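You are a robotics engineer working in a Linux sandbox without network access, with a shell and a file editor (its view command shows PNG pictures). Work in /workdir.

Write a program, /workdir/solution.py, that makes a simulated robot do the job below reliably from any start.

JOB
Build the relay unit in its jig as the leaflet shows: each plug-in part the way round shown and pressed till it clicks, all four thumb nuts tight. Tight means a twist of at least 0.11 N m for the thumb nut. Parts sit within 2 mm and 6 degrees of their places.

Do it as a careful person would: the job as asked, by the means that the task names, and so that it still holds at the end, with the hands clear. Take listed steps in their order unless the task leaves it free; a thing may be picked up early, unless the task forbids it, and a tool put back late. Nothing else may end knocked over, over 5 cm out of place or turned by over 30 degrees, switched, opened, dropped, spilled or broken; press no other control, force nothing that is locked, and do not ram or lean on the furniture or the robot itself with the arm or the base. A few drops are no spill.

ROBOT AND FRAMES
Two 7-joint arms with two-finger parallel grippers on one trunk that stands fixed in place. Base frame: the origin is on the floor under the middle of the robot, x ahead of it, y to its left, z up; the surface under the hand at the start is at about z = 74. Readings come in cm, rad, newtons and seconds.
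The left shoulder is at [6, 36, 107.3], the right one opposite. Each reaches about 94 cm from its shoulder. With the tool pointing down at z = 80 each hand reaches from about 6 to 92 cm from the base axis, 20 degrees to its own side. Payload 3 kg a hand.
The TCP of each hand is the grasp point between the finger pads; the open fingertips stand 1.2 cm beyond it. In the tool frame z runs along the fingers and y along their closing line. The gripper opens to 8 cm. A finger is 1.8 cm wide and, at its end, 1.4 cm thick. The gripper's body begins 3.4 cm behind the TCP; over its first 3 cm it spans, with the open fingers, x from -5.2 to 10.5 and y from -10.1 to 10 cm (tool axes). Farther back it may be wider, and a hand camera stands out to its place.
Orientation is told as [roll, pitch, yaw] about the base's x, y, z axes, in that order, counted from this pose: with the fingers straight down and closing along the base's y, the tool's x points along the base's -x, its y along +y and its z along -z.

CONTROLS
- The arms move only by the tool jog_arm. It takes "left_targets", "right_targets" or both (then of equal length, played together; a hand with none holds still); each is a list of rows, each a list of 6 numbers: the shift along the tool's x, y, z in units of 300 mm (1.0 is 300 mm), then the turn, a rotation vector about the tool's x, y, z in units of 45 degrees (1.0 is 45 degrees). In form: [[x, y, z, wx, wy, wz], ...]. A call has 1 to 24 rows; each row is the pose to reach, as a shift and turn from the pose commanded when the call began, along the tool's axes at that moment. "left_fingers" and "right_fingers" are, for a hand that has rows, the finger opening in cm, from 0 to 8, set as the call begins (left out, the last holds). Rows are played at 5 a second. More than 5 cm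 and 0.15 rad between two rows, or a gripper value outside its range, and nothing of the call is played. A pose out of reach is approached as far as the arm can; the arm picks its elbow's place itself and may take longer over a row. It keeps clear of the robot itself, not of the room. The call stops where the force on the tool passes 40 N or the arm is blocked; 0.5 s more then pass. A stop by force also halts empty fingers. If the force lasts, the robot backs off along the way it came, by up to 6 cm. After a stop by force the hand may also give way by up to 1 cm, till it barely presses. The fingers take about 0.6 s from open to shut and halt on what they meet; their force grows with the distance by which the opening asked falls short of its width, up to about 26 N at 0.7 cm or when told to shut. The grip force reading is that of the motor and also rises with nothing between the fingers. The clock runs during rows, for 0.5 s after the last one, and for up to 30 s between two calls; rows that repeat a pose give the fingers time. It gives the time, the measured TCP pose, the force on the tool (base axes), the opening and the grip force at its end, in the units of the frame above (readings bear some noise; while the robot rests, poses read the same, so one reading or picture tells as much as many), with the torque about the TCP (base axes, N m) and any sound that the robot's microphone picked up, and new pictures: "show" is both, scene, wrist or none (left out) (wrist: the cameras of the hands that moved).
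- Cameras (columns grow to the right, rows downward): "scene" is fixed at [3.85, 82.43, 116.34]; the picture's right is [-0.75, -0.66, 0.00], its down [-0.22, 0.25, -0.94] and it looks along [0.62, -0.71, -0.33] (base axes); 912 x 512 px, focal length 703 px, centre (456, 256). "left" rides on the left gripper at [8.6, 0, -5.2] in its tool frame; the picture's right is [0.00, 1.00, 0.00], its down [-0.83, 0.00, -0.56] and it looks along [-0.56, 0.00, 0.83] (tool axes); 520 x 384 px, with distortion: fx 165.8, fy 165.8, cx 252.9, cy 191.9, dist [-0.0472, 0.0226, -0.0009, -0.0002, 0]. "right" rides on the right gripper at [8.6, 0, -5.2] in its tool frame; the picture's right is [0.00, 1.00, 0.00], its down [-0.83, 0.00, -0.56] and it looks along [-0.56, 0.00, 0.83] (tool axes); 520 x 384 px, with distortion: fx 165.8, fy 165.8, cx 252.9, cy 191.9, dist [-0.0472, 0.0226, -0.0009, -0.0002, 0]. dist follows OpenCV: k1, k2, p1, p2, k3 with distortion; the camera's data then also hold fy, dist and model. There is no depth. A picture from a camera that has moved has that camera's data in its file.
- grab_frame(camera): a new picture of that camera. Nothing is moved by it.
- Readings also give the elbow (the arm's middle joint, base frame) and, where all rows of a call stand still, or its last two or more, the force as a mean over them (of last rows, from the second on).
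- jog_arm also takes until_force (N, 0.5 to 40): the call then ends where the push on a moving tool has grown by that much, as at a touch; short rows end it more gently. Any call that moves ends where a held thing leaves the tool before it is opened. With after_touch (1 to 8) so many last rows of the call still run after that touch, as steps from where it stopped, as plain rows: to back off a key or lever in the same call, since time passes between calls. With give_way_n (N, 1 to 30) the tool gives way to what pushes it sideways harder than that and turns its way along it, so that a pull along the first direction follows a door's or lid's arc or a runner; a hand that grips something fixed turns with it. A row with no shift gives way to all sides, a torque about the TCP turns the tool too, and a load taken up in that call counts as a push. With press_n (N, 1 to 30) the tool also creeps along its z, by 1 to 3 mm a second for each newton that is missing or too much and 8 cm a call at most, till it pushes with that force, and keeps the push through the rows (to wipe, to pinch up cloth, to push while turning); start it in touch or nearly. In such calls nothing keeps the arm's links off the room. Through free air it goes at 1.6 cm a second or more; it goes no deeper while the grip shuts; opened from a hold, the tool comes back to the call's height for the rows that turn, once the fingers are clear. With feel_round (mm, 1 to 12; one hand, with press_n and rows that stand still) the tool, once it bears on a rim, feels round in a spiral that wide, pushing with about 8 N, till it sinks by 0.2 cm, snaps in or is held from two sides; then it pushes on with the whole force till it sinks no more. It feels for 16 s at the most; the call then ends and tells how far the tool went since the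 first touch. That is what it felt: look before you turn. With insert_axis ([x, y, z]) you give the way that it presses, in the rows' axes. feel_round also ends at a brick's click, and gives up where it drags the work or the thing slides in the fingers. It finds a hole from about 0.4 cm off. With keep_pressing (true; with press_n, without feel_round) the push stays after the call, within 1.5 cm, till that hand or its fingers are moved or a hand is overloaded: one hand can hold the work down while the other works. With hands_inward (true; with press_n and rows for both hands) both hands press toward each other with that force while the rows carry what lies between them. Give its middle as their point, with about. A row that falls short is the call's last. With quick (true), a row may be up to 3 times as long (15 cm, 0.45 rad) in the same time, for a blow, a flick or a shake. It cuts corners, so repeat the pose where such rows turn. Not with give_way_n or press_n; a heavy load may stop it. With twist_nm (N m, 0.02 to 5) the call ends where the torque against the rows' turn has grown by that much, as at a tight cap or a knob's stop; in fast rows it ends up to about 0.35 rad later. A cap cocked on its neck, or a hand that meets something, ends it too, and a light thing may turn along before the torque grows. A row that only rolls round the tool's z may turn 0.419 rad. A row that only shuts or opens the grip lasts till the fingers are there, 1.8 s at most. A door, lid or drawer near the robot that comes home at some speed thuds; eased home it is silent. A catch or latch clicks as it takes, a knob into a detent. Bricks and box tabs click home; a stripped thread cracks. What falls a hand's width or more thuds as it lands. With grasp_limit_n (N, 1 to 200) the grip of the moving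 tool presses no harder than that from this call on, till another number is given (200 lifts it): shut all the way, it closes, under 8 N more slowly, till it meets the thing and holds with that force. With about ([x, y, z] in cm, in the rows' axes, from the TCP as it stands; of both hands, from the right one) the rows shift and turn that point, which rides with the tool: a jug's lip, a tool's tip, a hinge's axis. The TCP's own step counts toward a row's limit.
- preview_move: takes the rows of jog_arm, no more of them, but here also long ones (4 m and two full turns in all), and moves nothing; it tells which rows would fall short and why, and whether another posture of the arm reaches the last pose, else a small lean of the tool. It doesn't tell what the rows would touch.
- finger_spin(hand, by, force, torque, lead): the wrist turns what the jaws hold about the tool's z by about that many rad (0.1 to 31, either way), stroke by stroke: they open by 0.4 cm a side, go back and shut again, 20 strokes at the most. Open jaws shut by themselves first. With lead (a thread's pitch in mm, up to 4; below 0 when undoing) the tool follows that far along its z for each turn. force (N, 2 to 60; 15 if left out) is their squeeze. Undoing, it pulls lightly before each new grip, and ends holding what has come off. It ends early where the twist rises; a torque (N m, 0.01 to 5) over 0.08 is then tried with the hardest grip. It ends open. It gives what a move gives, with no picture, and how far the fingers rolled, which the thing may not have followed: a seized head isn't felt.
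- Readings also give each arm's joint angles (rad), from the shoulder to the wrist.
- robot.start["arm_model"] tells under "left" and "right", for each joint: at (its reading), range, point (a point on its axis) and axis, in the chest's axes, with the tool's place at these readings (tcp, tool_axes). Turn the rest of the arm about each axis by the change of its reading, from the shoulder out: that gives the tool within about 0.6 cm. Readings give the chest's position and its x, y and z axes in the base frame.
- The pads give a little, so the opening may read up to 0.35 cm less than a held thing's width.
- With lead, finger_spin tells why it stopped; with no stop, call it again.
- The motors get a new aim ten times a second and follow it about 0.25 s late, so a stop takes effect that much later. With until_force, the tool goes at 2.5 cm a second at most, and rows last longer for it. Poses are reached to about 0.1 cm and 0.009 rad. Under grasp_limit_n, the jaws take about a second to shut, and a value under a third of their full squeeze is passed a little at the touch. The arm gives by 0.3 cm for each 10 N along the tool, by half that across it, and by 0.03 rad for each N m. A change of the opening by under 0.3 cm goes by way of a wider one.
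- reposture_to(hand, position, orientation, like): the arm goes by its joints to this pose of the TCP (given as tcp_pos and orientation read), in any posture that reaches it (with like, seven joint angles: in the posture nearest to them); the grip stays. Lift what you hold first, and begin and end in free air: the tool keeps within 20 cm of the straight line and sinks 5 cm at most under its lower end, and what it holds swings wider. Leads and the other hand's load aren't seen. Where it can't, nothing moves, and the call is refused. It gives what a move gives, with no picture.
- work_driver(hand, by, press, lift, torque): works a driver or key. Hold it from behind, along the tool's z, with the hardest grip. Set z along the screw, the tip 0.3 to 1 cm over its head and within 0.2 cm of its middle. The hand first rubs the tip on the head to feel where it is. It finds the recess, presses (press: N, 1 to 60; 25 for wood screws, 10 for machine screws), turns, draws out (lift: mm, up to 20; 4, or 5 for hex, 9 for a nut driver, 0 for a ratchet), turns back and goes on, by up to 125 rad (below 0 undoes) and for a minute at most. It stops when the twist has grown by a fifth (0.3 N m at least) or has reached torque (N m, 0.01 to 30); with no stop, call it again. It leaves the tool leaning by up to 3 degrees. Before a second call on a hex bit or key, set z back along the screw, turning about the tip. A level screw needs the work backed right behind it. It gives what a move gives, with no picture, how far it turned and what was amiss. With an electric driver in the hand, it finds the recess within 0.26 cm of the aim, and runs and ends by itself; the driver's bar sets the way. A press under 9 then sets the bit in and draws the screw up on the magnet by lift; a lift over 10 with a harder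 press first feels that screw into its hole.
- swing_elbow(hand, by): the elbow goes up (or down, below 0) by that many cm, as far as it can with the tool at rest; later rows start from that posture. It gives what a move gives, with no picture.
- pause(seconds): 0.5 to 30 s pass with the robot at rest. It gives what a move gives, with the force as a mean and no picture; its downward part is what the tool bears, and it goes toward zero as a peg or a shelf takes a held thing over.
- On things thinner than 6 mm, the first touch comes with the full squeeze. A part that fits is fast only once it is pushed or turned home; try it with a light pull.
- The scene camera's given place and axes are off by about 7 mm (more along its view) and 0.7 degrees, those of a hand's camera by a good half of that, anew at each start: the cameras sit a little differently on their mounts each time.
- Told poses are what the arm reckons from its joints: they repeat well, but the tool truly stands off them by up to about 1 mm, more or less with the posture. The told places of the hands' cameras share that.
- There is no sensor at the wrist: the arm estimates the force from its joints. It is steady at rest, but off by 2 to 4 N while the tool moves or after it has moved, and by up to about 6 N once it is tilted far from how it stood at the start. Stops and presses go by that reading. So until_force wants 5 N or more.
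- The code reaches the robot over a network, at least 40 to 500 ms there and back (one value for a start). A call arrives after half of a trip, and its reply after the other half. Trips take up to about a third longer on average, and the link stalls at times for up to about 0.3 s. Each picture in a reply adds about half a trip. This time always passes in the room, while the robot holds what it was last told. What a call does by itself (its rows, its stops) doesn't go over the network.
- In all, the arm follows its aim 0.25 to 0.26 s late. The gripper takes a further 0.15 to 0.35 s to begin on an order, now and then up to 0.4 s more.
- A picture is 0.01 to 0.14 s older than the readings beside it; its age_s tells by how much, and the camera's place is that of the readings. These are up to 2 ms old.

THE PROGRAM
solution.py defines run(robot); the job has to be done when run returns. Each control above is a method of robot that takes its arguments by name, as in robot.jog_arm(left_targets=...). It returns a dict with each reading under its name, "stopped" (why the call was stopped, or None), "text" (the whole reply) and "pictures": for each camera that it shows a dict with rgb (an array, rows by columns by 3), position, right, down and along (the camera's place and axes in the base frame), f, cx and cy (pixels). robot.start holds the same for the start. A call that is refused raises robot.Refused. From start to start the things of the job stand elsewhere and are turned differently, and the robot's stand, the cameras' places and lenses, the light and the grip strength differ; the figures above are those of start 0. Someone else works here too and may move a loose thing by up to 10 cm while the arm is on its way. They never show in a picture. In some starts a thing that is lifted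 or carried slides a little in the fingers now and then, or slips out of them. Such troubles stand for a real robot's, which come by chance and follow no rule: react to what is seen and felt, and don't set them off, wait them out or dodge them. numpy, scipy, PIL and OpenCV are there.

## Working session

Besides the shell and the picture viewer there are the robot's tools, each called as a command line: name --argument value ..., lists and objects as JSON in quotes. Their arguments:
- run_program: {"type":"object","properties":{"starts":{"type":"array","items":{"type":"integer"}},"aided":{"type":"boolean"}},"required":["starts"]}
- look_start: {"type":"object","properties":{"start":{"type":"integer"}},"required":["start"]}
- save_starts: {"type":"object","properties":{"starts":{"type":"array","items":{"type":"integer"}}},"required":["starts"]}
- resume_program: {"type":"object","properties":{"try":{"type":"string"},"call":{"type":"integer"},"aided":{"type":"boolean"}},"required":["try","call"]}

Start 0 reads:
time_s: 0.0
left_tcp_pos: [43.79, 30.55, 101.14]
left_orientation: [0.0, 0.002, 0.002]
left_force: [0.0, 0.0, 0.0]
left_moment: [0.0, 0.0, 0.0]
left_gripper_width: 8.0
left_finger_force: 0.0
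left_joint angles: [0.075, -0.431, 0.068, 2.677, 0.038, 0.897, 0.115]
left_elbow: [0.22, 35.88, 139.41]
right_tcp_pos: [48.35, -3.63, 102.44]
right_orientation: [0.0, 0.0, 0.0]
right_force: [0.0, 0.0, 0.0]
right_moment: [0.0, 0.0, 0.0]
right_gripper_width: 8.0
right_finger_force: 0.1
right_joint angles: [0.571, 0.009, 0.082, 2.185, -0.002, 0.949, 0.653]
right_elbow: [12.82, -30.8, 138.78]
chest position: [-0.01, -0.02, 107.3]
chest axes: [[1.0, 0.0, 0.0], [0.0, 1.0, 0.0], [0.0, 0.0, 1.0]]
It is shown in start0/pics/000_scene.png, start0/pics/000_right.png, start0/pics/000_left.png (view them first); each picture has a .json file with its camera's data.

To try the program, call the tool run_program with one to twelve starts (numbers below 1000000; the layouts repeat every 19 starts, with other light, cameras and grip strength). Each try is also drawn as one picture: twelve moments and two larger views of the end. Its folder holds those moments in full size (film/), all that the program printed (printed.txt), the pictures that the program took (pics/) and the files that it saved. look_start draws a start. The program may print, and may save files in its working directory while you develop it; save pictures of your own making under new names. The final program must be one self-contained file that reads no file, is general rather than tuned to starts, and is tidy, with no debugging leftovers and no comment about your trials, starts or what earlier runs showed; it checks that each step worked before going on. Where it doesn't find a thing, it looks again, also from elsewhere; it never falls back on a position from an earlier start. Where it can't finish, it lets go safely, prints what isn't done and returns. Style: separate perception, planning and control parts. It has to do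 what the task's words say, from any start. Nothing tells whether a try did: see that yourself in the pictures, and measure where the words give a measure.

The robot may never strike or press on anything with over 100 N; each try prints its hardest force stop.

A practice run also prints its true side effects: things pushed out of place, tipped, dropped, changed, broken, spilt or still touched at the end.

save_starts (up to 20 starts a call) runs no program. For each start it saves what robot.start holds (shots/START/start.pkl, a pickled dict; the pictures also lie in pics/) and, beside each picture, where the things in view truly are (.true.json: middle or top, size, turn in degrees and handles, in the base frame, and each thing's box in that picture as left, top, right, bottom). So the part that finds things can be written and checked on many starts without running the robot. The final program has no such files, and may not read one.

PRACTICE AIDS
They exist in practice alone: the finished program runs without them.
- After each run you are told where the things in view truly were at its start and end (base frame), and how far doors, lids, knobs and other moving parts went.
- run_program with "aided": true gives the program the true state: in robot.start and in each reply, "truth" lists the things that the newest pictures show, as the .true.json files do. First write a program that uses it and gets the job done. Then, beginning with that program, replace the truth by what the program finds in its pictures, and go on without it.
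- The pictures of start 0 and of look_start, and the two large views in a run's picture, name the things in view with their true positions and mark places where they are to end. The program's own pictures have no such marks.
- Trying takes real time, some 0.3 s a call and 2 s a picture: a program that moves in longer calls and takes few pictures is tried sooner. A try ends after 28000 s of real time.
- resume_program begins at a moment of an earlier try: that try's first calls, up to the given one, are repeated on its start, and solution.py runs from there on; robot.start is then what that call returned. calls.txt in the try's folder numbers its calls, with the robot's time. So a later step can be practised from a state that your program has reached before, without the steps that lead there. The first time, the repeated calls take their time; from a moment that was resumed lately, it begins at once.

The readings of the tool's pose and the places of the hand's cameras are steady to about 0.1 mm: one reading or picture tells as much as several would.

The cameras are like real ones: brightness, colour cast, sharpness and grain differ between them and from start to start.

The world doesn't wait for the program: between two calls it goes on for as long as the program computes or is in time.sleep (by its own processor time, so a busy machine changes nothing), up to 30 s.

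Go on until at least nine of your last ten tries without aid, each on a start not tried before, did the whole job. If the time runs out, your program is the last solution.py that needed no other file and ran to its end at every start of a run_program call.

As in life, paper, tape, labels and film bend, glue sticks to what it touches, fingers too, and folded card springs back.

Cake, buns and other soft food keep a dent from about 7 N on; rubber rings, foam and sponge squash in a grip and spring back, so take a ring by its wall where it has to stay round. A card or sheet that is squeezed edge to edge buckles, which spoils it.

```bash
cd /workdir && ls -laR . | head -50 && cat start0/pics/*.json; nproc; free -g; python3 -c "import cv2, scipy, numpy; print(cv2.__version__, scipy.__version__, numpy.__version__)"; pip list 2>/dev/null
```

```text
.:
total 16
drwxr-xr-x  4 agent agent 4096 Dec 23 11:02 .
drwxr-xr-x 22 root  root  4096 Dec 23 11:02 ..
drwxr-xr-x  2 agent agent 4096 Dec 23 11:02 pics
drwxr-xr-x  3 agent agent 4096 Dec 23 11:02 start0

./pics:
total 8
drwxr-xr-x 2 agent agent 4096 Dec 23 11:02 .
drwxr-xr-x 4 agent agent 4096 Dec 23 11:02 ..

./start0:
total 12
drwxr-xr-x 3 agent agent 4096 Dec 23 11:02 .
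drwxr-xr-x 4 agent agent 4096 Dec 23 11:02 ..
drwxr-xr-x 2 agent agent 4096 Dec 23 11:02 pics

./start0/pics:
total 1288
drwxr-xr-x 2 agent agent   4096 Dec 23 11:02 .
drwxr-xr-x 3 agent agent   4096 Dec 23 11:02 ..
-rw-r--r-- 1 agent agent    275 Jan  1  1970 000_left.json
-rw-r--r-- 1 agent agent 271836 Jan  1  1970 000_left.png
-rw-r--r-- 1 agent agent    273 Jan  1  1970 000_right.json
-rw-r--r-- 1 agent agent 299468 Jan  1  1970 000_right.png
-rw-r--r-- 1 agent agent    195 Jan  1  1970 000_scene.json
-rw-r--r-- 1 agent agent 717882 Jan  1  1970 000_scene.png
{"position": [35.15, 30.54, 106.33], "right": [-0.0014, 1.0, -0.0013], "down": [0.8286, 0.0018, 0.5598], "along": [0.5598, -0.0002, -0.8286], "f": 165.8, "cx": 252.9, "cy": 191.9, "fy": 165.8, "dist": [-0.0472, 0.0226, -0.0009, -0.0002, 0], "model": "radial", "age_s": 0.082}{"position": [39.66, -3.7, 107.59], "right": [-0.0004, 1.0, -0.0014], "down": [0.8281, 0.0011, 0.5607], "along": [0.5607, -0.001, -0.8281], "f": 165.8, "cx": 252.9, "cy": 191.9, "fy": 165.8, "dist": [-0.0472, 0.0226, -0.0009, -0.0002, 0], "model": "radial", "age_s": 0.101}{"position": [3.85, 82.43, 116.34], "right": [-0.7506, -0.6607, 0.0], "down": [-0.2173, 0.2468, -0.9444], "along": [0.624, -0.7089, -0.3288], "f": 703.4, "cx": 456.0, "cy": 256.0, "age_s": 0.106}2
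               total        used        free      shared  buff/cache   available
Mem:               3           0           3           0           0           3
Swap:              0           0           0
4.12.0 1.16.1 2.3.5
```

View /workdir/start0/pics/000_scene.png

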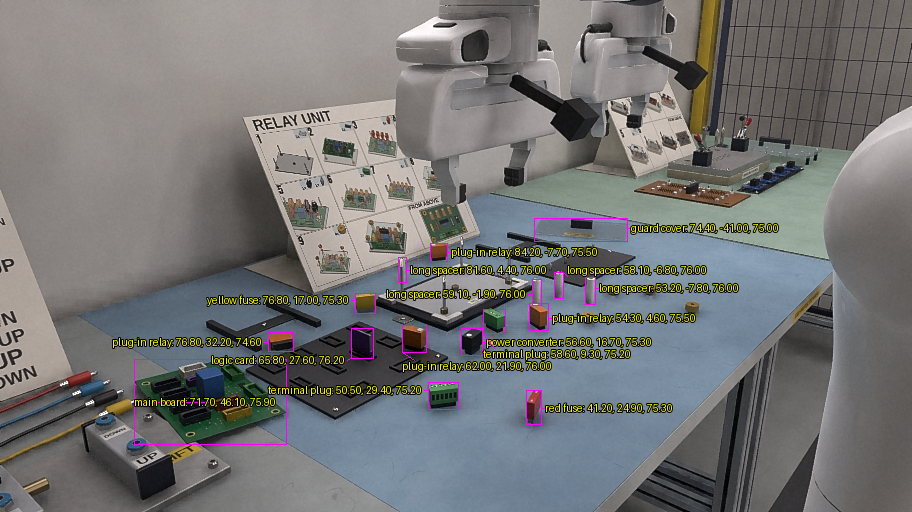

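View /workdir/start0/pics/000_right.png

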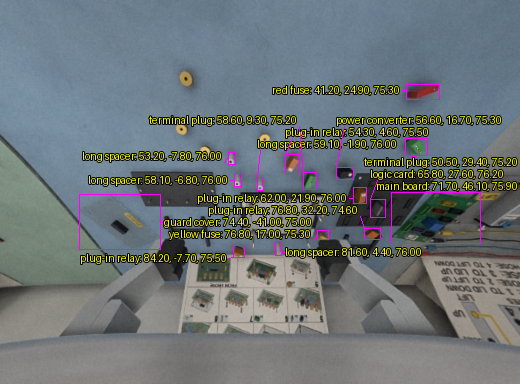

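View /workdir/start0/pics/000_left.png

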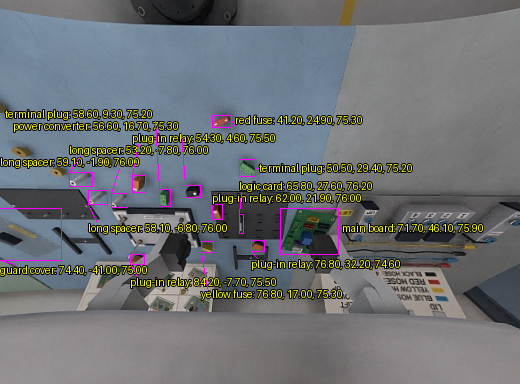

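save_starts --starts '[0,1,2,3,4,5,6,7,8,9,10,11,12,13,14,15,16,17,18]'

```text
shots/0: start.pkl, pics/000_scene.true.json, pics/000_right.true.json, pics/000_left.true.json
shots/1: start.pkl, pics/000_scene.true.json, pics/000_right.true.json, pics/000_left.true.json
shots/2: start.pkl, pics/000_scene.true.json, pics/000_right.true.json, pics/000_left.true.json
shots/3: start.pkl, pics/000_scene.true.json, pics/000_right.true.json, pics/000_left.true.json
shots/4: start.pkl, pics/000_scene.true.json, pics/000_right.true.json, pics/000_left.true.json
shots/5: start.pkl, pics/000_scene.true.json, pics/000_right.true.json, pics/000_left.true.json
shots/6: start.pkl, pics/000_scene.true.json, pics/000_right.true.json, pics/000_left.true.json
shots/7: start.pkl, pics/000_scene.true.json, pics/000_right.true.json, pics/000_left.true.json
shots/8: start.pkl, pics/000_scene.true.json, pics/000_right.true.json, pics/000_left.true.json
shots/9: start.pkl, pics/000_scene.true.json, pics/000_right.true.json, pics/000_left.true.json
shots/10: start.pkl, pics/000_scene.true.json, pics/000_right.true.json, pics/000_left.true.json
shots/11: start.pkl, pics/000_scene.true.json, pics/000_right.true.json, pics/000_left.true.json
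shots/12: start.pkl, pics/000_scene.true.json, pics/000_right.true.json, pics/000_left.true.json
shots/13: start.pkl, pics/000_scene.true.json, pics/000_right.true.json, pics/000_left.true.json
shots/14: start.pkl, pics/000_scene.true.json, pics/000_right.true.json, pics/000_left.true.json
shots/15: start.pkl, pics/000_scene.true.json, pics/000_right.true.json, pics/000_left.true.json
shots/16: start.pkl, pics/000_scene.true.json, pics/000_right.true.json, pics/000_left.true.json
shots/17: start.pkl, pics/000_scene.true.json, pics/000_right.true.json, pics/000_left.true.json
shots/18: start.pkl, pics/000_scene.true.json, pics/000_right.true.json, pics/000_left.true.json
```

```bash
cd /workdir && ls -R shots/0; cat shots/0/pics/000_scene.true.json; echo; python3 -c "
import pickle
s=pickle.load(open('shots/0/start.pkl','rb'))
for k,v in s.items():
    if k=='pictures':
        for c,p in v.items(): print(c,{a:(b if a!='rgb' else b.shape) for a,b in p.items()})
    else: print(k,repr(v))
"
```

```text
shots/0:
pics
start.pkl

shots/0/pics:
000_left.json
000_left.png
000_left.true.json
000_right.json
000_right.png
000_right.true.json
000_scene.json
000_scene.png
000_scene.true.json
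{"time_s": 0.0, "things": [{"name": "main board", "centre": [71.7, 46.1, 75.9], "size": [17.0, 11.0, 3.0], "yaw": -9.0, "tilt": 4, "foot_top_z": [74.0, 77.9], "box": [134, 359, 286, 444]}, {"name": "long spacer", "centre": [58.1, -6.8, 76.0], "size": [1.2, 1.2, 4.0], "yaw": -133.0, "tilt": 0, "foot_top_z": [74.0, 78.0], "box": [554, 272, 563, 298]}, {"name": "long spacer", "centre": [59.1, -1.9, 76.0], "size": [1.2, 1.2, 4.0], "yaw": 0.0, "tilt": 0, "foot_top_z": [74.0, 78.0], "box": [532, 279, 541, 305]}, {"name": "long spacer", "centre": [53.2, -7.8, 76.0], "size": [1.2, 1.2, 4.0], "yaw": 153.0, "tilt": 0, "foot_top_z": [74.0, 78.0], "box": [585, 277, 595, 304]}, {"name": "long spacer", "centre": [81.6, 4.4, 76.0], "size": [1.2, 1.2, 4.0], "yaw": -126.0, "tilt": 0, "foot_top_z": [74.0, 78.0], "box": [398, 257, 406, 282]}, {"name": "guard cover", "centre": [74.4, -41.0, 75.0], "size": [18.0, 12.0, 2.1], "yaw": -154.0, "tilt": 0, "foot_top_z": [74.0, 76.1], "box": [534, 218, 627, 241]}, {"name": "plug-in relay", "centre": [62.0, 21.9, 76.0], "size": [1.3, 2.9, 3.0], "yaw": 102.0, "tilt": 0, "foot_top_z": [74.5, 77.5], "box": [402, 325, 426, 352]}, {"name": "plug-in relay", "centre": [54.3, 4.6, 75.5], "size": [1.3, 2.9, 3.0], "yaw": -113.0, "tilt": 0, "foot_top_z": [74.0, 77.0], "box": [529, 303, 548, 330]}, {"name": "plug-in relay", "centre": [76.8, 32.2, 74.6], "size": [1.3, 2.9, 3.0], "yaw": -31.0, "tilt": 90, "foot_top_z": [74.0, 75.3], "box": [268, 332, 293, 351]}, {"name": "plug-in relay", "centre": [84.2, -7.7, 75.5], "size": [1.3, 2.9, 3.0], "yaw": -31.0, "tilt": 0, "foot_top_z": [74.0, 77.0], "box": [430, 243, 447, 261]}, {"name": "red fuse", "centre": [41.2, 24.9, 75.3], "size": [0.9, 2.9, 2.7], "yaw": 19.0, "tilt": 0, "foot_top_z": [74.0, 76.7], "box": [526, 390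, 541, 424]}, {"name": "yellow fuse", "centre": [76.8, 17.0, 75.3], "size": [0.9, 2.9, 2.7], "yaw": 147.0, "tilt": 0, "foot_top_z": [74.0, 76.7], "box": [355, 293, 375, 313]}, {"name": "logic card", "centre": [65.8, 27.6, 76.2], "size": [0.7, 3.4, 3.5], "yaw": -90.0, "tilt": 0, "foot_top_z": [74.5, 78.0], "box": [351, 328, 373, 358]}, {"name": "power converter", "centre": [56.6, 16.7, 75.3], "size": [1.6, 2.7, 2.6], "yaw": 7.0, "tilt": 0, "foot_top_z": [74.0, 76.6], "box": [461, 328, 482, 355]}, {"name": "terminal plug", "centre": [50.5, 29.4, 75.2], "size": [3.2, 1.5, 2.4], "yaw": -126.0, "tilt": 0, "foot_top_z": [74.0, 76.4], "box": [428, 382, 458, 409]}, {"name": "terminal plug", "centre": [58.6, 9.3, 75.2], "size": [3.2, 1.5, 2.4], "yaw": -12.0, "tilt": 0, "foot_top_z": [74.0, 76.4], "box": [483, 309, 505, 333]}]}
stopped None
text 'time_s: 0.0\nleft_tcp_pos: [43.79, 30.55, 101.14]\nleft_orientation: [0.0, 0.002, 0.002]\nleft_force: [0.0, 0.0, 0.0]\nleft_moment: [0.0, 0.0, 0.0]\nleft_gripper_width: 8.0\nleft_finger_force: 0.0\nleft_joint angles: [0.075, -0.431, 0.068, 2.677, 0.038, 0.897, 0.115]\nleft_elbow: [0.22, 35.88, 139.41]\nright_tcp_pos: [48.35, -3.63, 102.44]\nright_orientation: [0.0, 0.0, 0.0]\nright_force: [0.0, 0.0, 0.0]\nright_moment: [0.0, 0.0, 0.0]\nright_gripper_width: 8.0\nright_finger_force: 0.1\nright_joint angles: [0.571, 0.009, 0.082, 2.185, -0.002, 0.949, 0.653]\nright_elbow: [12.82, -30.8, 138.78]\nchest position: [-0.01, -0.02, 107.3]\nchest axes: [[1.0, 0.0, 0.0], [0.0, 1.0, 0.0], [0.0, 0.0, 1.0]]'
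time_s 0.0
left_tcp_pos [43.79, 30.55, 101.14]
left_orientation [0.0, 0.002, 0.002]
left_force [0.0, 0.0, 0.0]
left_moment [0.0, 0.0, 0.0]
left_gripper_width 8.0
left_finger_force 0.0
left_joint angles [0.075, -0.431, 0.068, 2.677, 0.038, 0.897, 0.115]
left_elbow [0.22, 35.88, 139.41]
right_tcp_pos [48.35, -3.63, 102.44]
right_orientation [0.0, 0.0, 0.0]
right_force [0.0, 0.0, 0.0]
right_moment [0.0, 0.0, 0.0]
right_gripper_width 8.0
right_finger_force 0.1
right_joint angles [0.571, 0.009, 0.082, 2.185, -0.002, 0.949, 0.653]
right_elbow [12.82, -30.8, 138.78]
chest position [-0.01, -0.02, 107.3]
chest axes [[1.0, 0.0, 0.0], [0.0, 1.0, 0.0], [0.0, 0.0, 1.0]]
scene {'position': array([  3.85,  82.43, 116.34]), 'right': array([-0.7506, -0.6607,  0.    ]), 'down': array([-0.2173,  0.2468, -0.9444]), 'along': array([ 0.624 , -0.7089, -0.3288]), 'f': 703.4, 'cx': 456.0, 'cy': 256.0, 'age_s': 0.106, 'rgb': (512, 912, 3)}
right {'position': array([ 39.66,  -3.7 , 107.59]), 'right': array([-4.0e-04,  1.0e+00, -1.4e-03]), 'down': array([0.8281, 0.0011, 0.5607]), 'along': array([ 0.5607, -0.001 , -0.8281]), 'f': 165.8, 'cx': 252.9, 'cy': 191.9, 'fy': 165.8, 'dist': array([-0.0472,  0.0226, -0.0009, -0.0002,  0.    ]), 'model': 'radial', 'age_s': 0.101, 'rgb': (384, 520, 3)}
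left {'position': array([ 35.15,  30.54, 106.33]), 'right': array([-0.0014,  1.    , -0.0013]), 'down': array([0.8286, 0.0018, 0.5598]), 'along': array([ 5.598e-01, -2.000e-04, -8.286e-01]), 'f': 165.8, 'cx': 252.9, 'cy': 191.9, 'fy': 165.8, 'dist': array([-0.0472,  0.0226, -0.0009, -0.0002,  0.    ]), 'model': 'radial', 'age_s': 0.082, 'rgb': (384, 520, 3)}
arm_model {'left': {'at': [0.0747, -0.43162, 0.06859, 2.67786, 0.03752, 0.89658, 0.11502], 'range': [[-2.86234, 2.86234], [-1.72788, 1.72788], [-2.86234, 2.86234], [0.10472, 3.03687], [-2.86234, 2.86234], [-0.57596, 3.12414], [-3.64774, 2.07694]], 'point': [[6.0, 36.0, 0.0], [6.0, 36.0, 0.0], [-7.18, 36.99, 28.7], [0.23, 35.86, 32.14], [35.08, 31.57, 14.55], [35.08, 31.57, 14.55], [43.8, 30.57, 3.84]], 'axis': [[0.0, 0.0, -1.0], [0.0746, 0.9972, 0.0], [0.4172, -0.0312, -0.9083], [0.1366, 0.9902, 0.0287], [-0.7751, 0.0888, 0.6256], [0.1133, 0.9936, -0.0006], [0.0018, 0.0004, 1.0]], 'slides': [False, False, False, False, False, False, False], 'tcp': [43.79, 30.56, -6.16], 'tool_axes': [[-1.0, -0.0014, 0.0018], [-0.0014, 1.0, -0.0004], [-0.0018, -0.0004, -1.0]]}, 'right': {'at': [0.5709, 0.00873, 0.08203, 2.18463, -0.00105, 0.94911, 0.65293], 'range': [[-2.86234, 2.86234], [-1.72788, 1.72788], [-2.86234, 2.86234], [0.10472, 3.03687], [-2.86234, 2.86234], [-0.57596, 3.12414], [-3.64774, 2.07694]], 'point': [[6.0, -36.0, 0.0], [6.0, -36.0, 0.0], [6.23, -35.85, 31.6], [12.78, -30.84, 31.53], [41.38, -8.96, 15.84], [41.38, -8.96, 15.84], [48.36, -3.61, 5.14]], 'axis': [[0.0, 0.0, 1.0], [-0.5403, 0.8415, 0.0], [0.0073, 0.0047, 1.0], [-0.6074, 0.7944, 0.0007], [0.6452, 0.4939, -0.583], [-0.6079, 0.794, -0.0002], [-0.0004, -0.0005, -1.0]], 'slides': [False, False, False, False, False, False, False], 'tcp': [48.36, -3.62, -4.86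], 'tool_axes': [[-1.0, -0.0005, 0.0004], [-0.0005, 1.0, -0.0005], [-0.0004, -0.0005, -1.0]]}}
```

View /tmp/a.png

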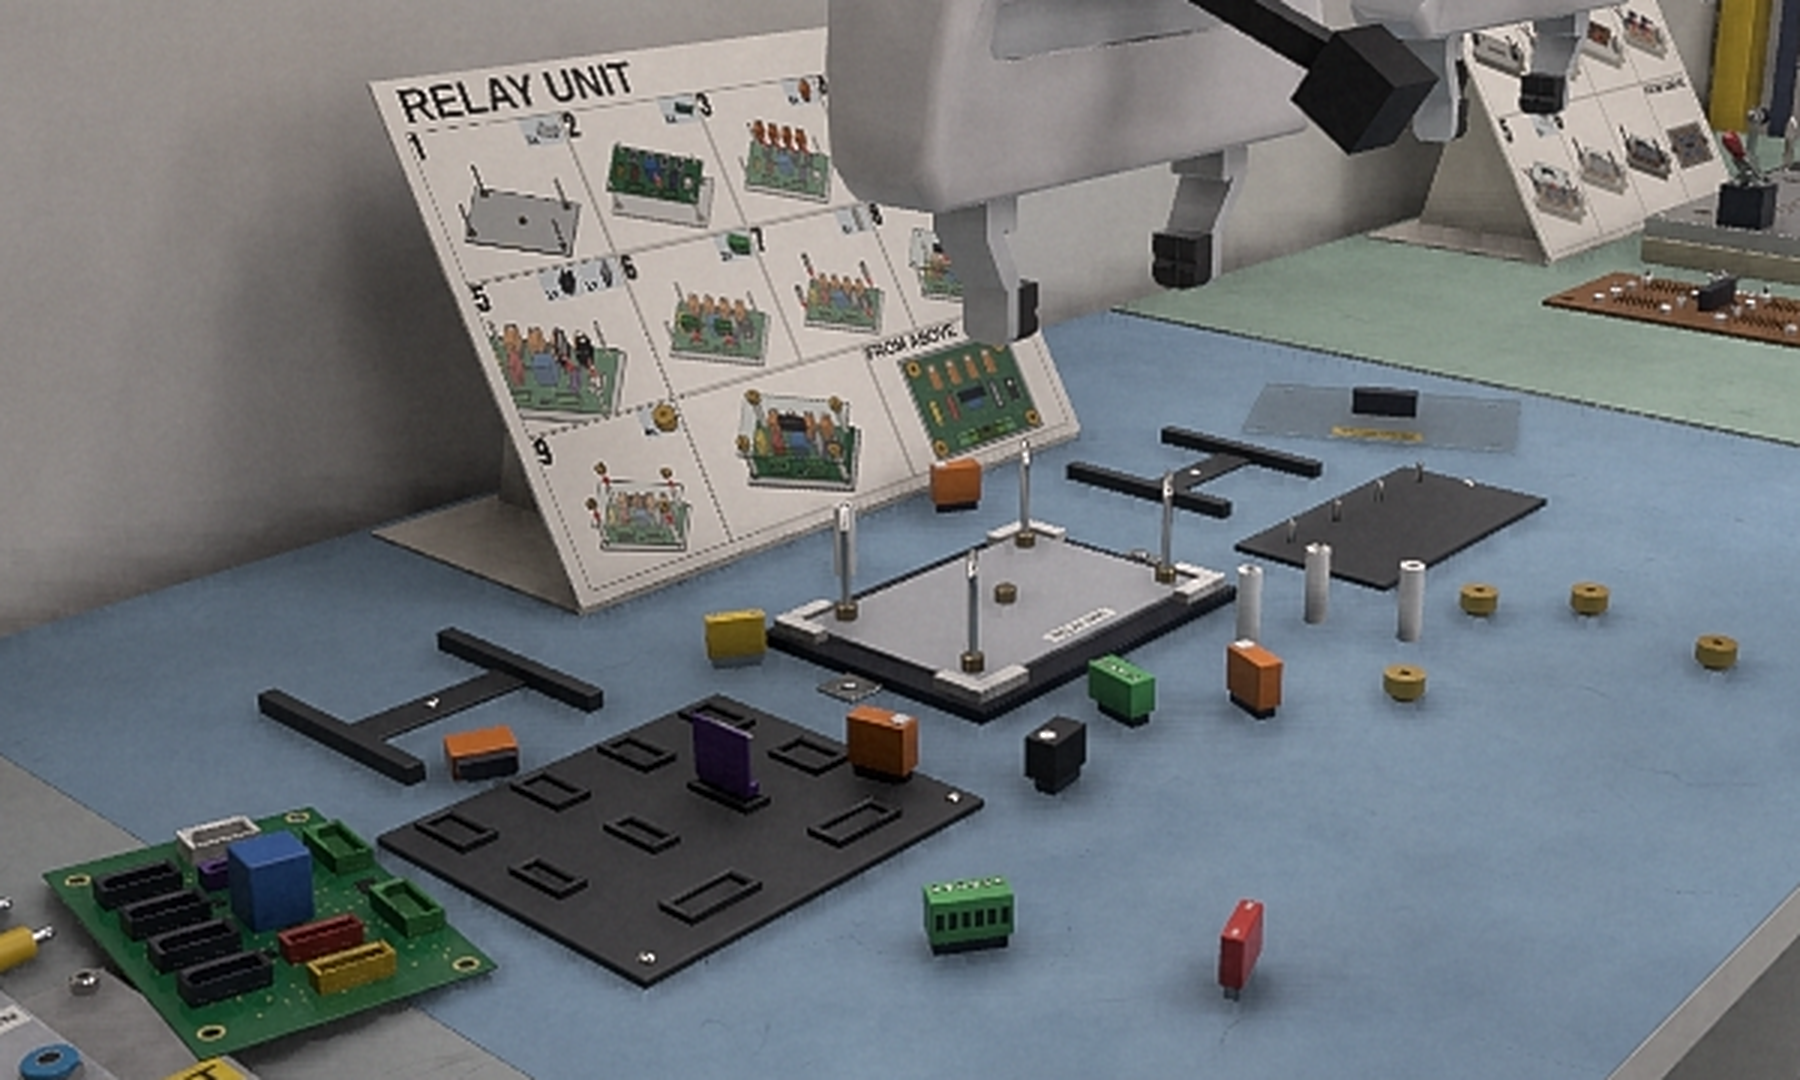

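```bash
cd /workdir && python3 -c "
import json,pickle
ab={'main board':'B','long spacer':'S','guard cover':'C','plug-in relay':'R','red fuse':'rf','yellow fuse':'yf','logic card':'L','power converter':'P','terminal plug':'T'}
for i in range(19):
    th={}
    for c in ['scene','left','right']:
        for t in json.load(open(f'shots/{i}/pics/000_{c}.true.json'))['things']:
            th[(t['name'],tuple(t.get('centre',t.get('top'))))]=t
    s=pickle.load(open(f'shots/{i}/start.pkl','rb'))
    print(i,' '.join('%s(%.0f,%.0f,%.1f|%d%s)'%(ab.get(k[0],k[0]),k[1][0],k[1][1],t['foot_top_z'][0]-74,t['yaw'],' TILT%d'%t['tilt'] if t['tilt'] else '') for k,t in sorted(th.items())))
"
```

```text
0 C(74,-41,0.0|-154) L(66,28,0.5|-90) S(53,-8,0.0|153) S(58,-7,0.0|-133) S(59,-2,0.0|0) S(82,4,0.0|-126) B(72,46,0.0|-9 TILT4) R(54,5,0.0|-113) R(62,22,0.5|102) R(77,32,0.0|-31 TILT90) R(84,-8,0.0|-31) P(57,17,0.0|7) rf(41,25,0.0|19) T(50,29,0.0|-126) T(59,9,0.0|-12) yf(77,17,0.0|147)
1 C(68,-41,1.0|90) L(56,13,0.5|-90) S(34,-25,0.0|-97) S(56,2,0.0|71) S(71,-19,0.0|-19) S(74,1,0.0|-76) B(74,15,1.0|-90) R(36,22,0.0|52) R(40,-9,0.0|138) R(49,-5,0.0|-10) R(72,-9,0.0|-124) P(89,7,0.0|-38) rf(33,17,0.0|150) T(41,18,0.0|82) T(63,31,0.0|-13) yf(70,27,0.0|-80)
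2 C(66,-35,1.0|-90) L(56,13,0.5|-90) S(37,-36,0.0|109) S(42,-49,0.0|166) S(56,-25,0.0|25) S(77,-46,0.0|-37) B(70,29,0.0|-22) R(37,8,0.0|-175) R(43,0,0.0|-179) R(71,-9,0.0|76) R(81,15,0.0|33) P(42,-6,0.0|162) rf(35,13,0.0|-86) T(37,29,0.0|-159) T(51,-3,0.0|-152 TILT9) yf(52,-13,0.0|7)
3 C(66,-37,0.0|66 TILT4) L(56,23,0.5|-90) S(46,-16,0.0|169) S(49,-25,0.5|22) S(52,-22,0.5|-21) S(69,14,0.0|155) B(71,34,0.0|-17 TILT6) R(34,27,0.0|78) R(46,10,0.0|-78) R(56,-14,0.0|-85) R(92,21,0.0|-33) P(74,8,0.0|56) rf(57,20,0.5|86) T(38,10,0.0|133) T(42,-1,0.0|-89) yf(50,0,0.0|47)
4 C(70,-39,0.0|-106 TILT3) L(61,23,0.5|-90) S(43,-31,0.0|174) S(51,-1,0.0|166) S(71,14,0.0|-97) S(80,-18,0.0|140) B(84,34,0.0|-84 TILT4) R(50,6,0.0|-41) R(70,40,0.0|51) R(76,9,0.0|36) R(87,21,0.0|34) P(46,8,0.0|-114) rf(57,12,0.0|-169) T(52,31,-0.1|-179 TILT21) T(71,21,0.0|96 TILT90) yf(77,-3,0.0|-133)
5 C(66,-33,1.0|-90) L(56,18,0.5|-90) S(42,-25,0.0|-24) S(50,-10,0.0|28) S(55,-18,0.0|-168) S(73,-13,0.0|124) B(55,37,0.0|-17 TILT4) R(47,9,0.0|78) R(70,6,0.0|91) R(72,11,0.0|-106) R(83,17,0.0|-93) P(37,4,0.0|119) rf(45,-4,0.0|19) T(72,-2,0.0|170) T(82,24,0.0|-11) yf(47,3,0.0|-6)
6 C(67,-27,1.0|-96) L(56,23,0.5|-90) S(51,-23,0.5|-127) S(55,-26,0.5|-161) S(73,1,0.0|48) S(74,-42,0.0|128) B(80,28,0.0|168 TILT7) R(46,8,0.0|-114) R(56,37,0.0|71 TILT90) R(65,41,0.0|172) R(73,8,0.0|-152) P(33,5,0.0|15) rf(40,32,0.0|103) T(39,-12,0.0|-30) T(60,20,0.5|14) yf(30,12,0.0|29)
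7 C(68,-31,1.0|-96) L(56,18,0.5|-90) S(43,-8,0.0|167) S(54,-19,0.0|-97) S(65,-18,0.0|-172) S(74,2,0.0|64) B(84,18,0.0|158 TILT4) R(43,18,0.0|-158) R(52,31,0.0|-94) R(61,33,0.0|-179) R(72,-4,0.0|-43) P(31,22,0.0|-125) rf(70,11,0.0|49) T(46,7,0.0|95) T(48,-10,0.0|-140) yf(72,-9,0.0|-136)
8 C(61,-42,0.0|174 TILT2) L(61,23,0.5|-90) S(52,-6,0.0|-63) S(71,-20,0.0|90) S(78,-8,0.0|-38) S(79,10,0.0|89) B(93,23,0.0|89) R(52,34,0.0|0 TILT94) R(54,11,0.0|40) R(70,25,-0.1|79 TILT15) R(78,6,0.0|166) P(54,4,0.0|89) rf(73,12,0.0|69) T(44,29,0.0|56) T(79,16,0.0|-149) yf(44,22,0.0|-108)
9 C(67,-38,0.0|-3 TILT8) L(56,18,0.5|-90) S(43,5,0.0|-60) S(47,-5,0.0|-141) S(48,-46,0.0|-28) S(51,-37,0.5|-168) B(74,20,1.0|-90) R(46,13,0.0|-124 TILT90) R(64,9,0.0|-90) R(70,36,0.0|76) R(87,15,0.0|126) P(64,-19,0.0|-37) rf(33,5,0.0|-31) T(62,35,0.0|54) T(74,2,0.0|-146) yf(66,21,0.0|-12 TILT90)
10 C(65,-16,0.6|92 TILT2) L(56,28,0.5|-90) S(55,-34,0.0|-51) S(65,-28,0.0|137) S(71,-3,0.0|20) S(75,-20,0.0|88) B(75,27,0.2|-170 TILT6) R(35,22,0.0|13) R(47,14,0.0|-76) R(62,45,0.0|-180) R(72,6,0.0|110) P(50,3,0.0|-131) rf(58,25,0.5|85) T(39,41,0.0|-95) T(71,15,0.0|176) yf(51,12,0.0|-139)
11 C(67,-32,1.0|-90) L(56,18,0.5|-90) S(44,-47,0.0|93) S(45,-43,0.0|112) S(63,-18,-0.2|-91 TILT95) S(67,-20,0.0|-178) B(69,26,0.4|50 TILT3) R(47,4,0.0|54) R(48,-1,0.0|-84) R(54,21,0.5|107) R(70,-13,0.0|-178) P(72,2,0.0|142) rf(73,-4,0.0|-155) T(38,7,0.0|56) T(46,-10,0.0|-130) yf(43,10,0.0|-65)
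12 C(36,-29,0.0|-88) L(56,18,0.5|-90) S(45,-5,0.0|-125) S(48,-1,0.0|105) S(62,-35,0.0|-67) S(72,-31,0.0|-114) B(86,17,0.0|15 TILT4) R(40,1,0.0|162) R(53,8,0.0|56) R(73,8,0.0|-22) R(77,34,0.0|-84) P(47,5,0.0|-139) rf(43,12,0.0|165) T(35,-2,0.0|76) T(61,8,0.0|-23 TILT90) yf(51,-11,0.0|-41)
13 C(75,-31,1.0|88) L(66,23,0.5|-90) S(58,-12,0.0|52) S(59,6,0.0|12) S(66,-24,0.5|97) S(84,-25,0.0|-63) B(90,35,0.0|107 TILT4) R(64,19,0.5|-90) R(69,18,0.5|-176) R(77,40,0.0|99) R(81,-1,0.0|45) P(72,40,0.0|154) rf(56,16,0.0|39 TILT90) T(53,24,0.0|-12) T(79,16,0.0|-86) yf(51,3,0.0|-131)
14 C(67,-28,1.0|96) L(56,23,0.5|-90) S(42,-10,0.0|-41) S(43,-36,0.0|-175) S(49,-3,0.0|164) S(73,-10,0.0|53) B(77,30,1.0|-105) R(46,7,0.0|138) R(53,40,0.0|77) R(62,42,0.0|33) R(66,20,-0.1|108 TILT13) P(38,-4,0.0|160) rf(41,9,0.0|125) T(34,10,0.0|-4) T(58,32,0.5|95) yf(74,5,0.0|-170)
15 C(66,-45,0.0|-117 TILT3) L(56,18,0.5|-90) S(34,-30,0.0|-85) S(41,-24,0.0|-155) S(45,-27,0.0|-19) S(71,-19,0.0|-50) B(80,20,0.0|-118 TILT6) R(33,9,0.0|-107) R(58,8,0.0|119 TILT90) R(64,38,0.0|-75) R(76,34,0.0|36) P(50,20,0.5|-70) rf(73,-3,0.0|101) T(39,-10,0.0|67) T(40,1,0.0|-119) yf(47,-5,0.0|38)
16 C(69,-44,0.0|90 TILT5) L(56,13,0.5|-90) S(45,-14,0.0|-118) S(50,-24,0.0|91) S(60,-49,0.0|175) S(65,-57,0.0|38) B(79,17,1.0|-67) R(38,-17,0.0|-68) R(48,15,0.5|48) R(48,8,0.5|-41) R(73,-1,0.0|-30) P(46,-3,0.0|-126) rf(60,2,-0.1|-3 TILT17) T(33,17,0.0|129) T(39,-7,0.0|16) yf(66,33,0.0|-81)
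17 C(67,-26,1.0|-88) L(56,23,0.5|-90) S(36,-14,0.0|-28) S(49,4,0.0|-140) S(51,-33,0.5|-47) S(61,-39,0.0|40) B(74,25,1.0|-90) R(44,11,0.0|-154) R(55,13,0.0|-4) R(73,7,0.0|146) R(85,26,0.0|-51) P(52,41,0.0|123) rf(62,36,-0.1|-8 TILT16) T(44,-2,0.0|-124) T(50,-2,0.0|73) yf(41,16,0.0|8)
18 C(71,-32,1.0|-84) L(61,18,0.5|-90) S(47,-22,0.0|14) S(50,-45,0.0|-84) S(77,-20,0.0|54) S(80,-27,0.0|85) B(67,36,0.0|-173 TILT2) R(42,7,0.0|21) R(47,23,0.0|66) R(52,-12,0.0|143) R(77,9,0.0|28) P(49,-4,0.0|-21) rf(56,19,0.5|155) T(53,33,0.0|-167 TILT90) T(72,19,0.0|116 TILT90) yf(52,2,0.0|-125)
```

```bash
cd /workdir && python3 -c "
from PIL import Image
W=Image.new('RGB',(2*912,3*340))
for k,i in enumerate([1,2,3,4,5,6]):
    W.paste(Image.open(f'shots/{i}/pics/000_scene.png').crop((0,130,912,470)),((k%2)*912,(k//2)*340))
W.save('/tmp/a.png')"
```

```text
(no output)
```

View /tmp/a.png

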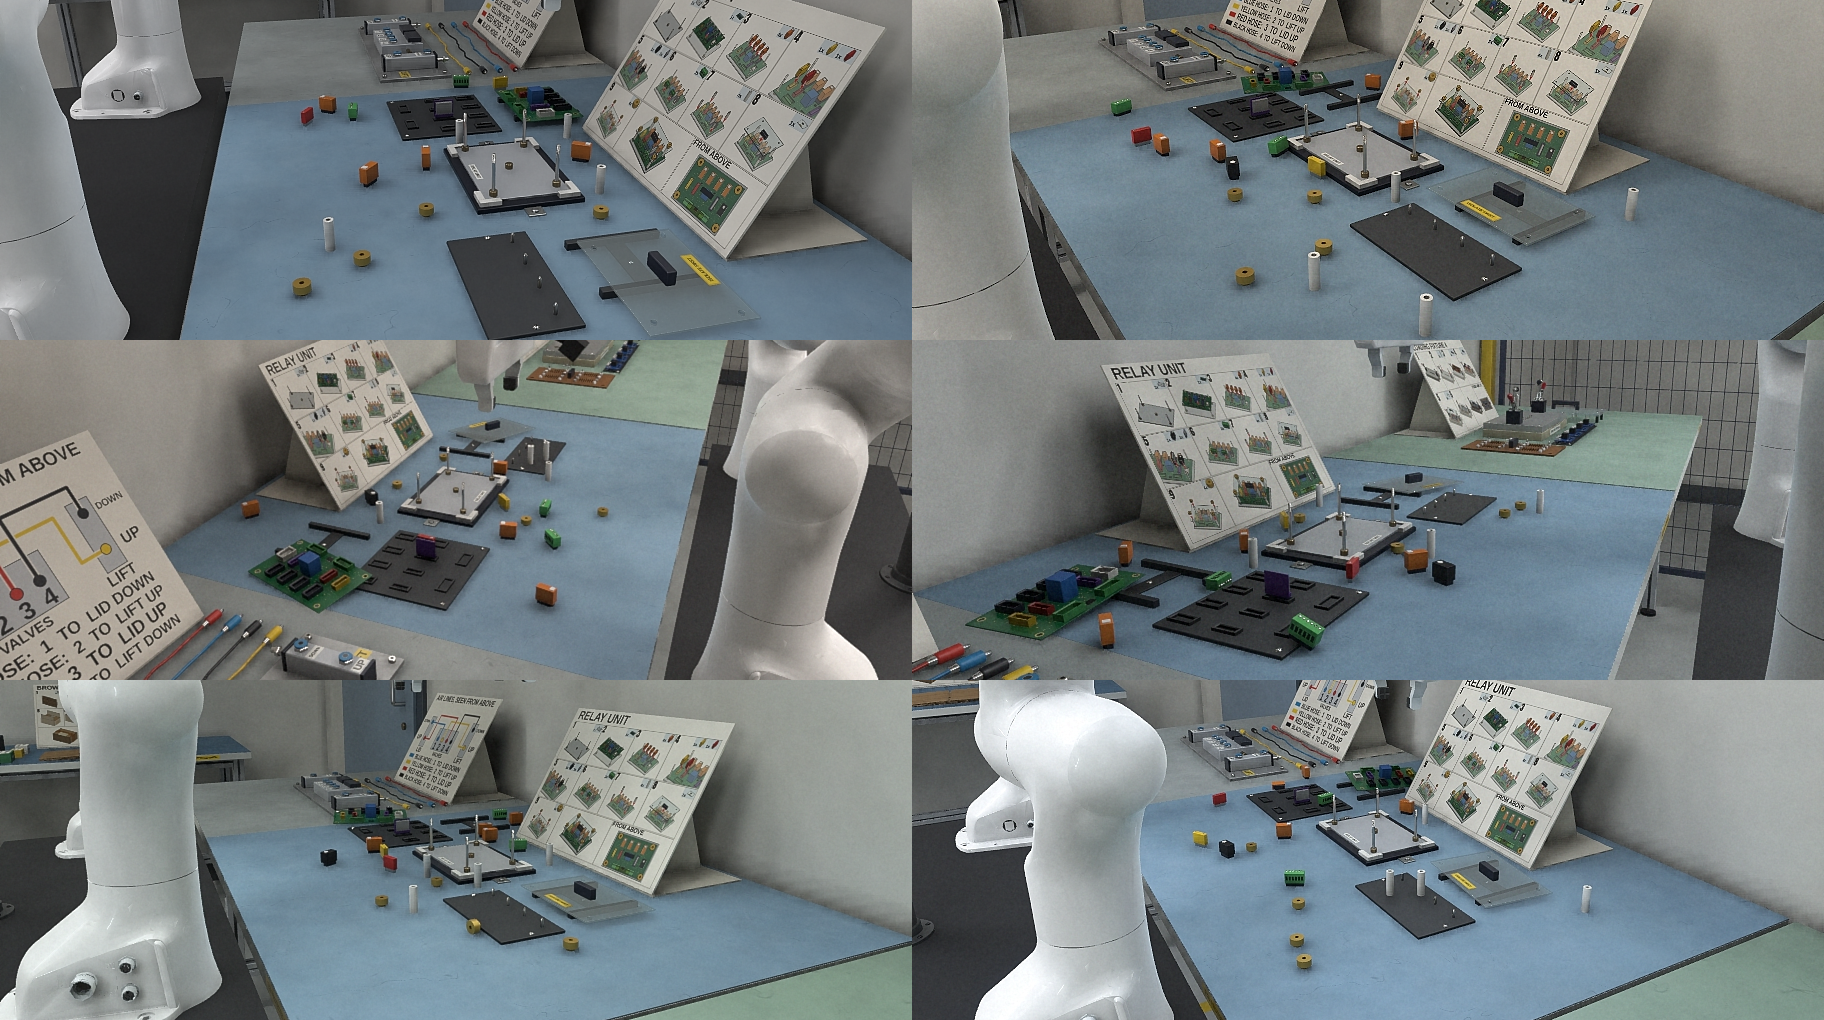

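look_start --start 1

```text
time_s: 0.0
left_tcp_pos: [50.04, 17.48, 99.42]
left_orientation: [0.0, 0.0, 0.002]
left_force: [0.0, 0.0, 0.0]
left_moment: [0.0, 0.0, 0.0]
left_gripper_width: 8.0
left_finger_force: 0.0
left_joint angles: [0.312, -0.106, 0.086, 2.407, 0.012, 0.841, 0.389]
left_elbow: [10.4, 33.91, 139.59]
right_tcp_pos: [59.21, -23.06, 103.13]
right_orientation: [0.0, 0.0, 0.0]
right_force: [0.0, 0.0, 0.0]
right_moment: [0.0, 0.0, 0.0]
right_gripper_width: 8.0
right_finger_force: 0.1
right_joint angles: [0.154, 0.04, 0.086, 2.126, -0.005, 0.976, 0.241]
right_elbow: [15.31, -33.79, 138.49]
chest position: [-0.01, 0.0, 107.31]
chest axes: [[1.0, 0.0004, 0.0], [-0.0004, 1.0, 0.0], [0.0, 0.0, 1.0]]
pictures: runs/002_start1/pics/000_scene.png, runs/002_start1/pics/000_right.png, runs/002_start1/pics/000_left.png
```

```bash
cd /workdir && python3 -c "
from PIL import Image
W=Image.new('RGB',(3*640,4*280))
for k,i in enumerate(range(7,19)):
    W.paste(Image.open(f'shots/{i}/pics/000_scene.png').crop((0,100,912,499)).resize((640,280),Image.LANCZOS),((k%3)*640,(k//3)*280))
W.save('/tmp/a.png')
import pickle,numpy as np
for i in range(19):
    s=pickle.load(open(f'shots/{i}/start.pkl','rb'))
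    p=s['pictures']
    print(i,p['scene']['position'],p['scene']['f'],p['left']['f'],p['left']['cx'],p['left']['cy'],p['left']['dist'][:2],p['right']['f'],p['right']['cx'],s['left_tcp_pos'],s['right_tcp_pos'],s['chest position'],np.round(p['left']['position']-s['left_tcp_pos'],2))
"
```

```text
0 [  3.85  82.43 116.34] 703.4 165.8 252.9 191.9 [-0.0472  0.0226] 165.8 252.9 [43.79, 30.55, 101.14] [48.35, -3.63, 102.44] [-0.01, -0.02, 107.3] [-8.64 -0.01  5.19]
1 [ 32.1 -99.3 118.4] 703.4 165.8 252.9 191.9 [-0.0472  0.0226] 165.8 252.9 [50.04, 17.48, 99.42] [59.21, -23.06, 103.13] [-0.01, 0.0, 107.31] [-8.62  0.02  5.22]
2 [  5.44 -91.06 116.33] 703.4 165.8 252.9 191.9 [-0.0472  0.0226] 165.8 252.9 [57.7, 18.71, 104.91] [44.69, -30.44, 107.27] [-0.0, -0.01, 107.27] [-8.62 -0.03  5.19]
3 [ 14.31 112.4  134.17] 703.4 165.8 252.9 191.9 [-0.0472  0.0226] 165.8 252.9 [41.42, 30.29, 106.89] [67.18, -14.37, 106.11] [-0.0, 0.01, 107.3] [-8.63 -0.03  5.18]
4 [ 15.59  86.99 107.24] 703.4 165.8 252.9 191.9 [-0.0472  0.0226] 165.8 252.9 [43.14, 28.57, 106.96] [65.0, -17.29, 99.17] [0.01, -0.0, 107.31] [-8.6  -0.04  5.23]
5 [   5.69 -118.01  110.33] 703.4 165.8 252.9 191.9 [-0.0472  0.0226] 165.8 252.9 [58.71, 20.96, 105.44] [59.97, -21.22, 108.44] [-0.01, -0.0, 107.3] [-8.68 -0.03  5.2 ]
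6 [-3.0000e-02 -1.0895e+02  1.2535e+02] 703.4 165.8 252.9 191.9 [-0.0472  0.0226] 165.8 252.9 [51.03, 37.48, 107.13] [56.01, -15.94, 104.19] [-0.01, 0.01, 107.3] [-8.61 -0.05  5.2 ]
7 [ 30.17 -80.42 120.54] 647.5 165.8 252.9 191.9 [-0.0472  0.0226] 165.8 252.9 [52.79, 12.4, 104.92] [58.9, -32.69, 101.81] [-0.0, -0.0, 107.29] [-8.67 -0.03  5.2 ]
8 [ 24.41  76.   107.52] 646.5 165.8 252.9 191.9 [-0.0472  0.0226] 165.8 252.9 [58.59, 25.79, 106.26] [54.4, -15.29, 103.27] [0.01, 0.01, 107.31] [-8.67  0.    5.2 ]
9 [ 20.24  75.54 105.76] 703.4 165.8 252.9 191.9 [-0.0472  0.0226] 165.8 252.9 [51.06, 20.36, 98.51] [52.16, -24.63, 104.94] [0.01, -0.0, 107.28] [-8.6  -0.01  5.25]
10 [ 27.5   86.33 113.36] 611.2 165.8 252.9 191.9 [-0.0472  0.0226] 165.8 252.9 [50.86, 28.43, 108.07] [55.29, -14.52, 104.54] [0.01, 0.0, 107.3] [-8.65  0.05  5.18]
11 [ 20.06  73.62 119.33] 691.1 165.8 252.9 191.9 [-0.0472  0.0226] 165.8 252.9 [58.16, 28.81, 101.03] [62.51, -28.41, 103.06] [-0.01, -0.0, 107.3] [-8.67 -0.01  5.21]
12 [ 23.05  72.01 120.99] 703.4 165.8 252.9 191.9 [-0.0472  0.0226] 165.8 252.9 [59.3, 26.12, 102.61] [61.23, -18.89, 106.05] [-0.0, -0.01, 107.3] [-8.64 -0.01  5.19]
13 [  13.64 -104.52  135.47] 703.4 165.8 252.9 191.9 [-0.0472  0.0226] 165.8 252.9 [45.82, 29.52, 105.63] [58.2, -25.35, 101.84] [-0.0, -0.01, 107.3] [-8.58  0.01  5.21]
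14 [  8.01  79.2  109.48] 703.4 165.8 252.9 191.9 [-0.0472  0.0226] 165.8 252.9 [56.87, 39.96, 101.52] [52.24, -8.46, 99.65] [-0.0, -0.0, 107.3] [-8.62 -0.01  5.21]
15 [ 16.45  80.26 111.02] 703.4 165.8 252.9 191.9 [-0.0472  0.0226] 165.8 252.9 [56.27, 24.16, 101.16] [57.93, -23.29, 106.52] [-0.0, -0.01, 107.31] [-8.63 -0.02  5.2 ]
16 [ 17.52  71.8  109.85] 703.4 165.8 252.9 191.9 [-0.0472  0.0226] 165.8 252.9 [63.29, 16.4, 108.84] [47.06, -30.73, 103.99] [-0.01, 0.01, 107.29] [-8.63  0.04  5.18]
17 [ 25.14  84.62 107.78] 703.4 165.8 252.9 191.9 [-0.0472  0.0226] 165.8 252.9 [53.61, 28.27, 101.51] [55.15, -20.51, 105.15] [-0.01, 0.0, 107.3] [-8.62  0.02  5.2 ]
18 [  23.63 -119.73  137.22] 703.4 165.8 252.9 191.9 [-0.0472  0.0226] 165.8 252.9 [56.8, 27.55, 100.22] [57.7, -26.05, 108.69] [0.01, 0.0, 107.31] [-8.64  0.    5.2 ]
```

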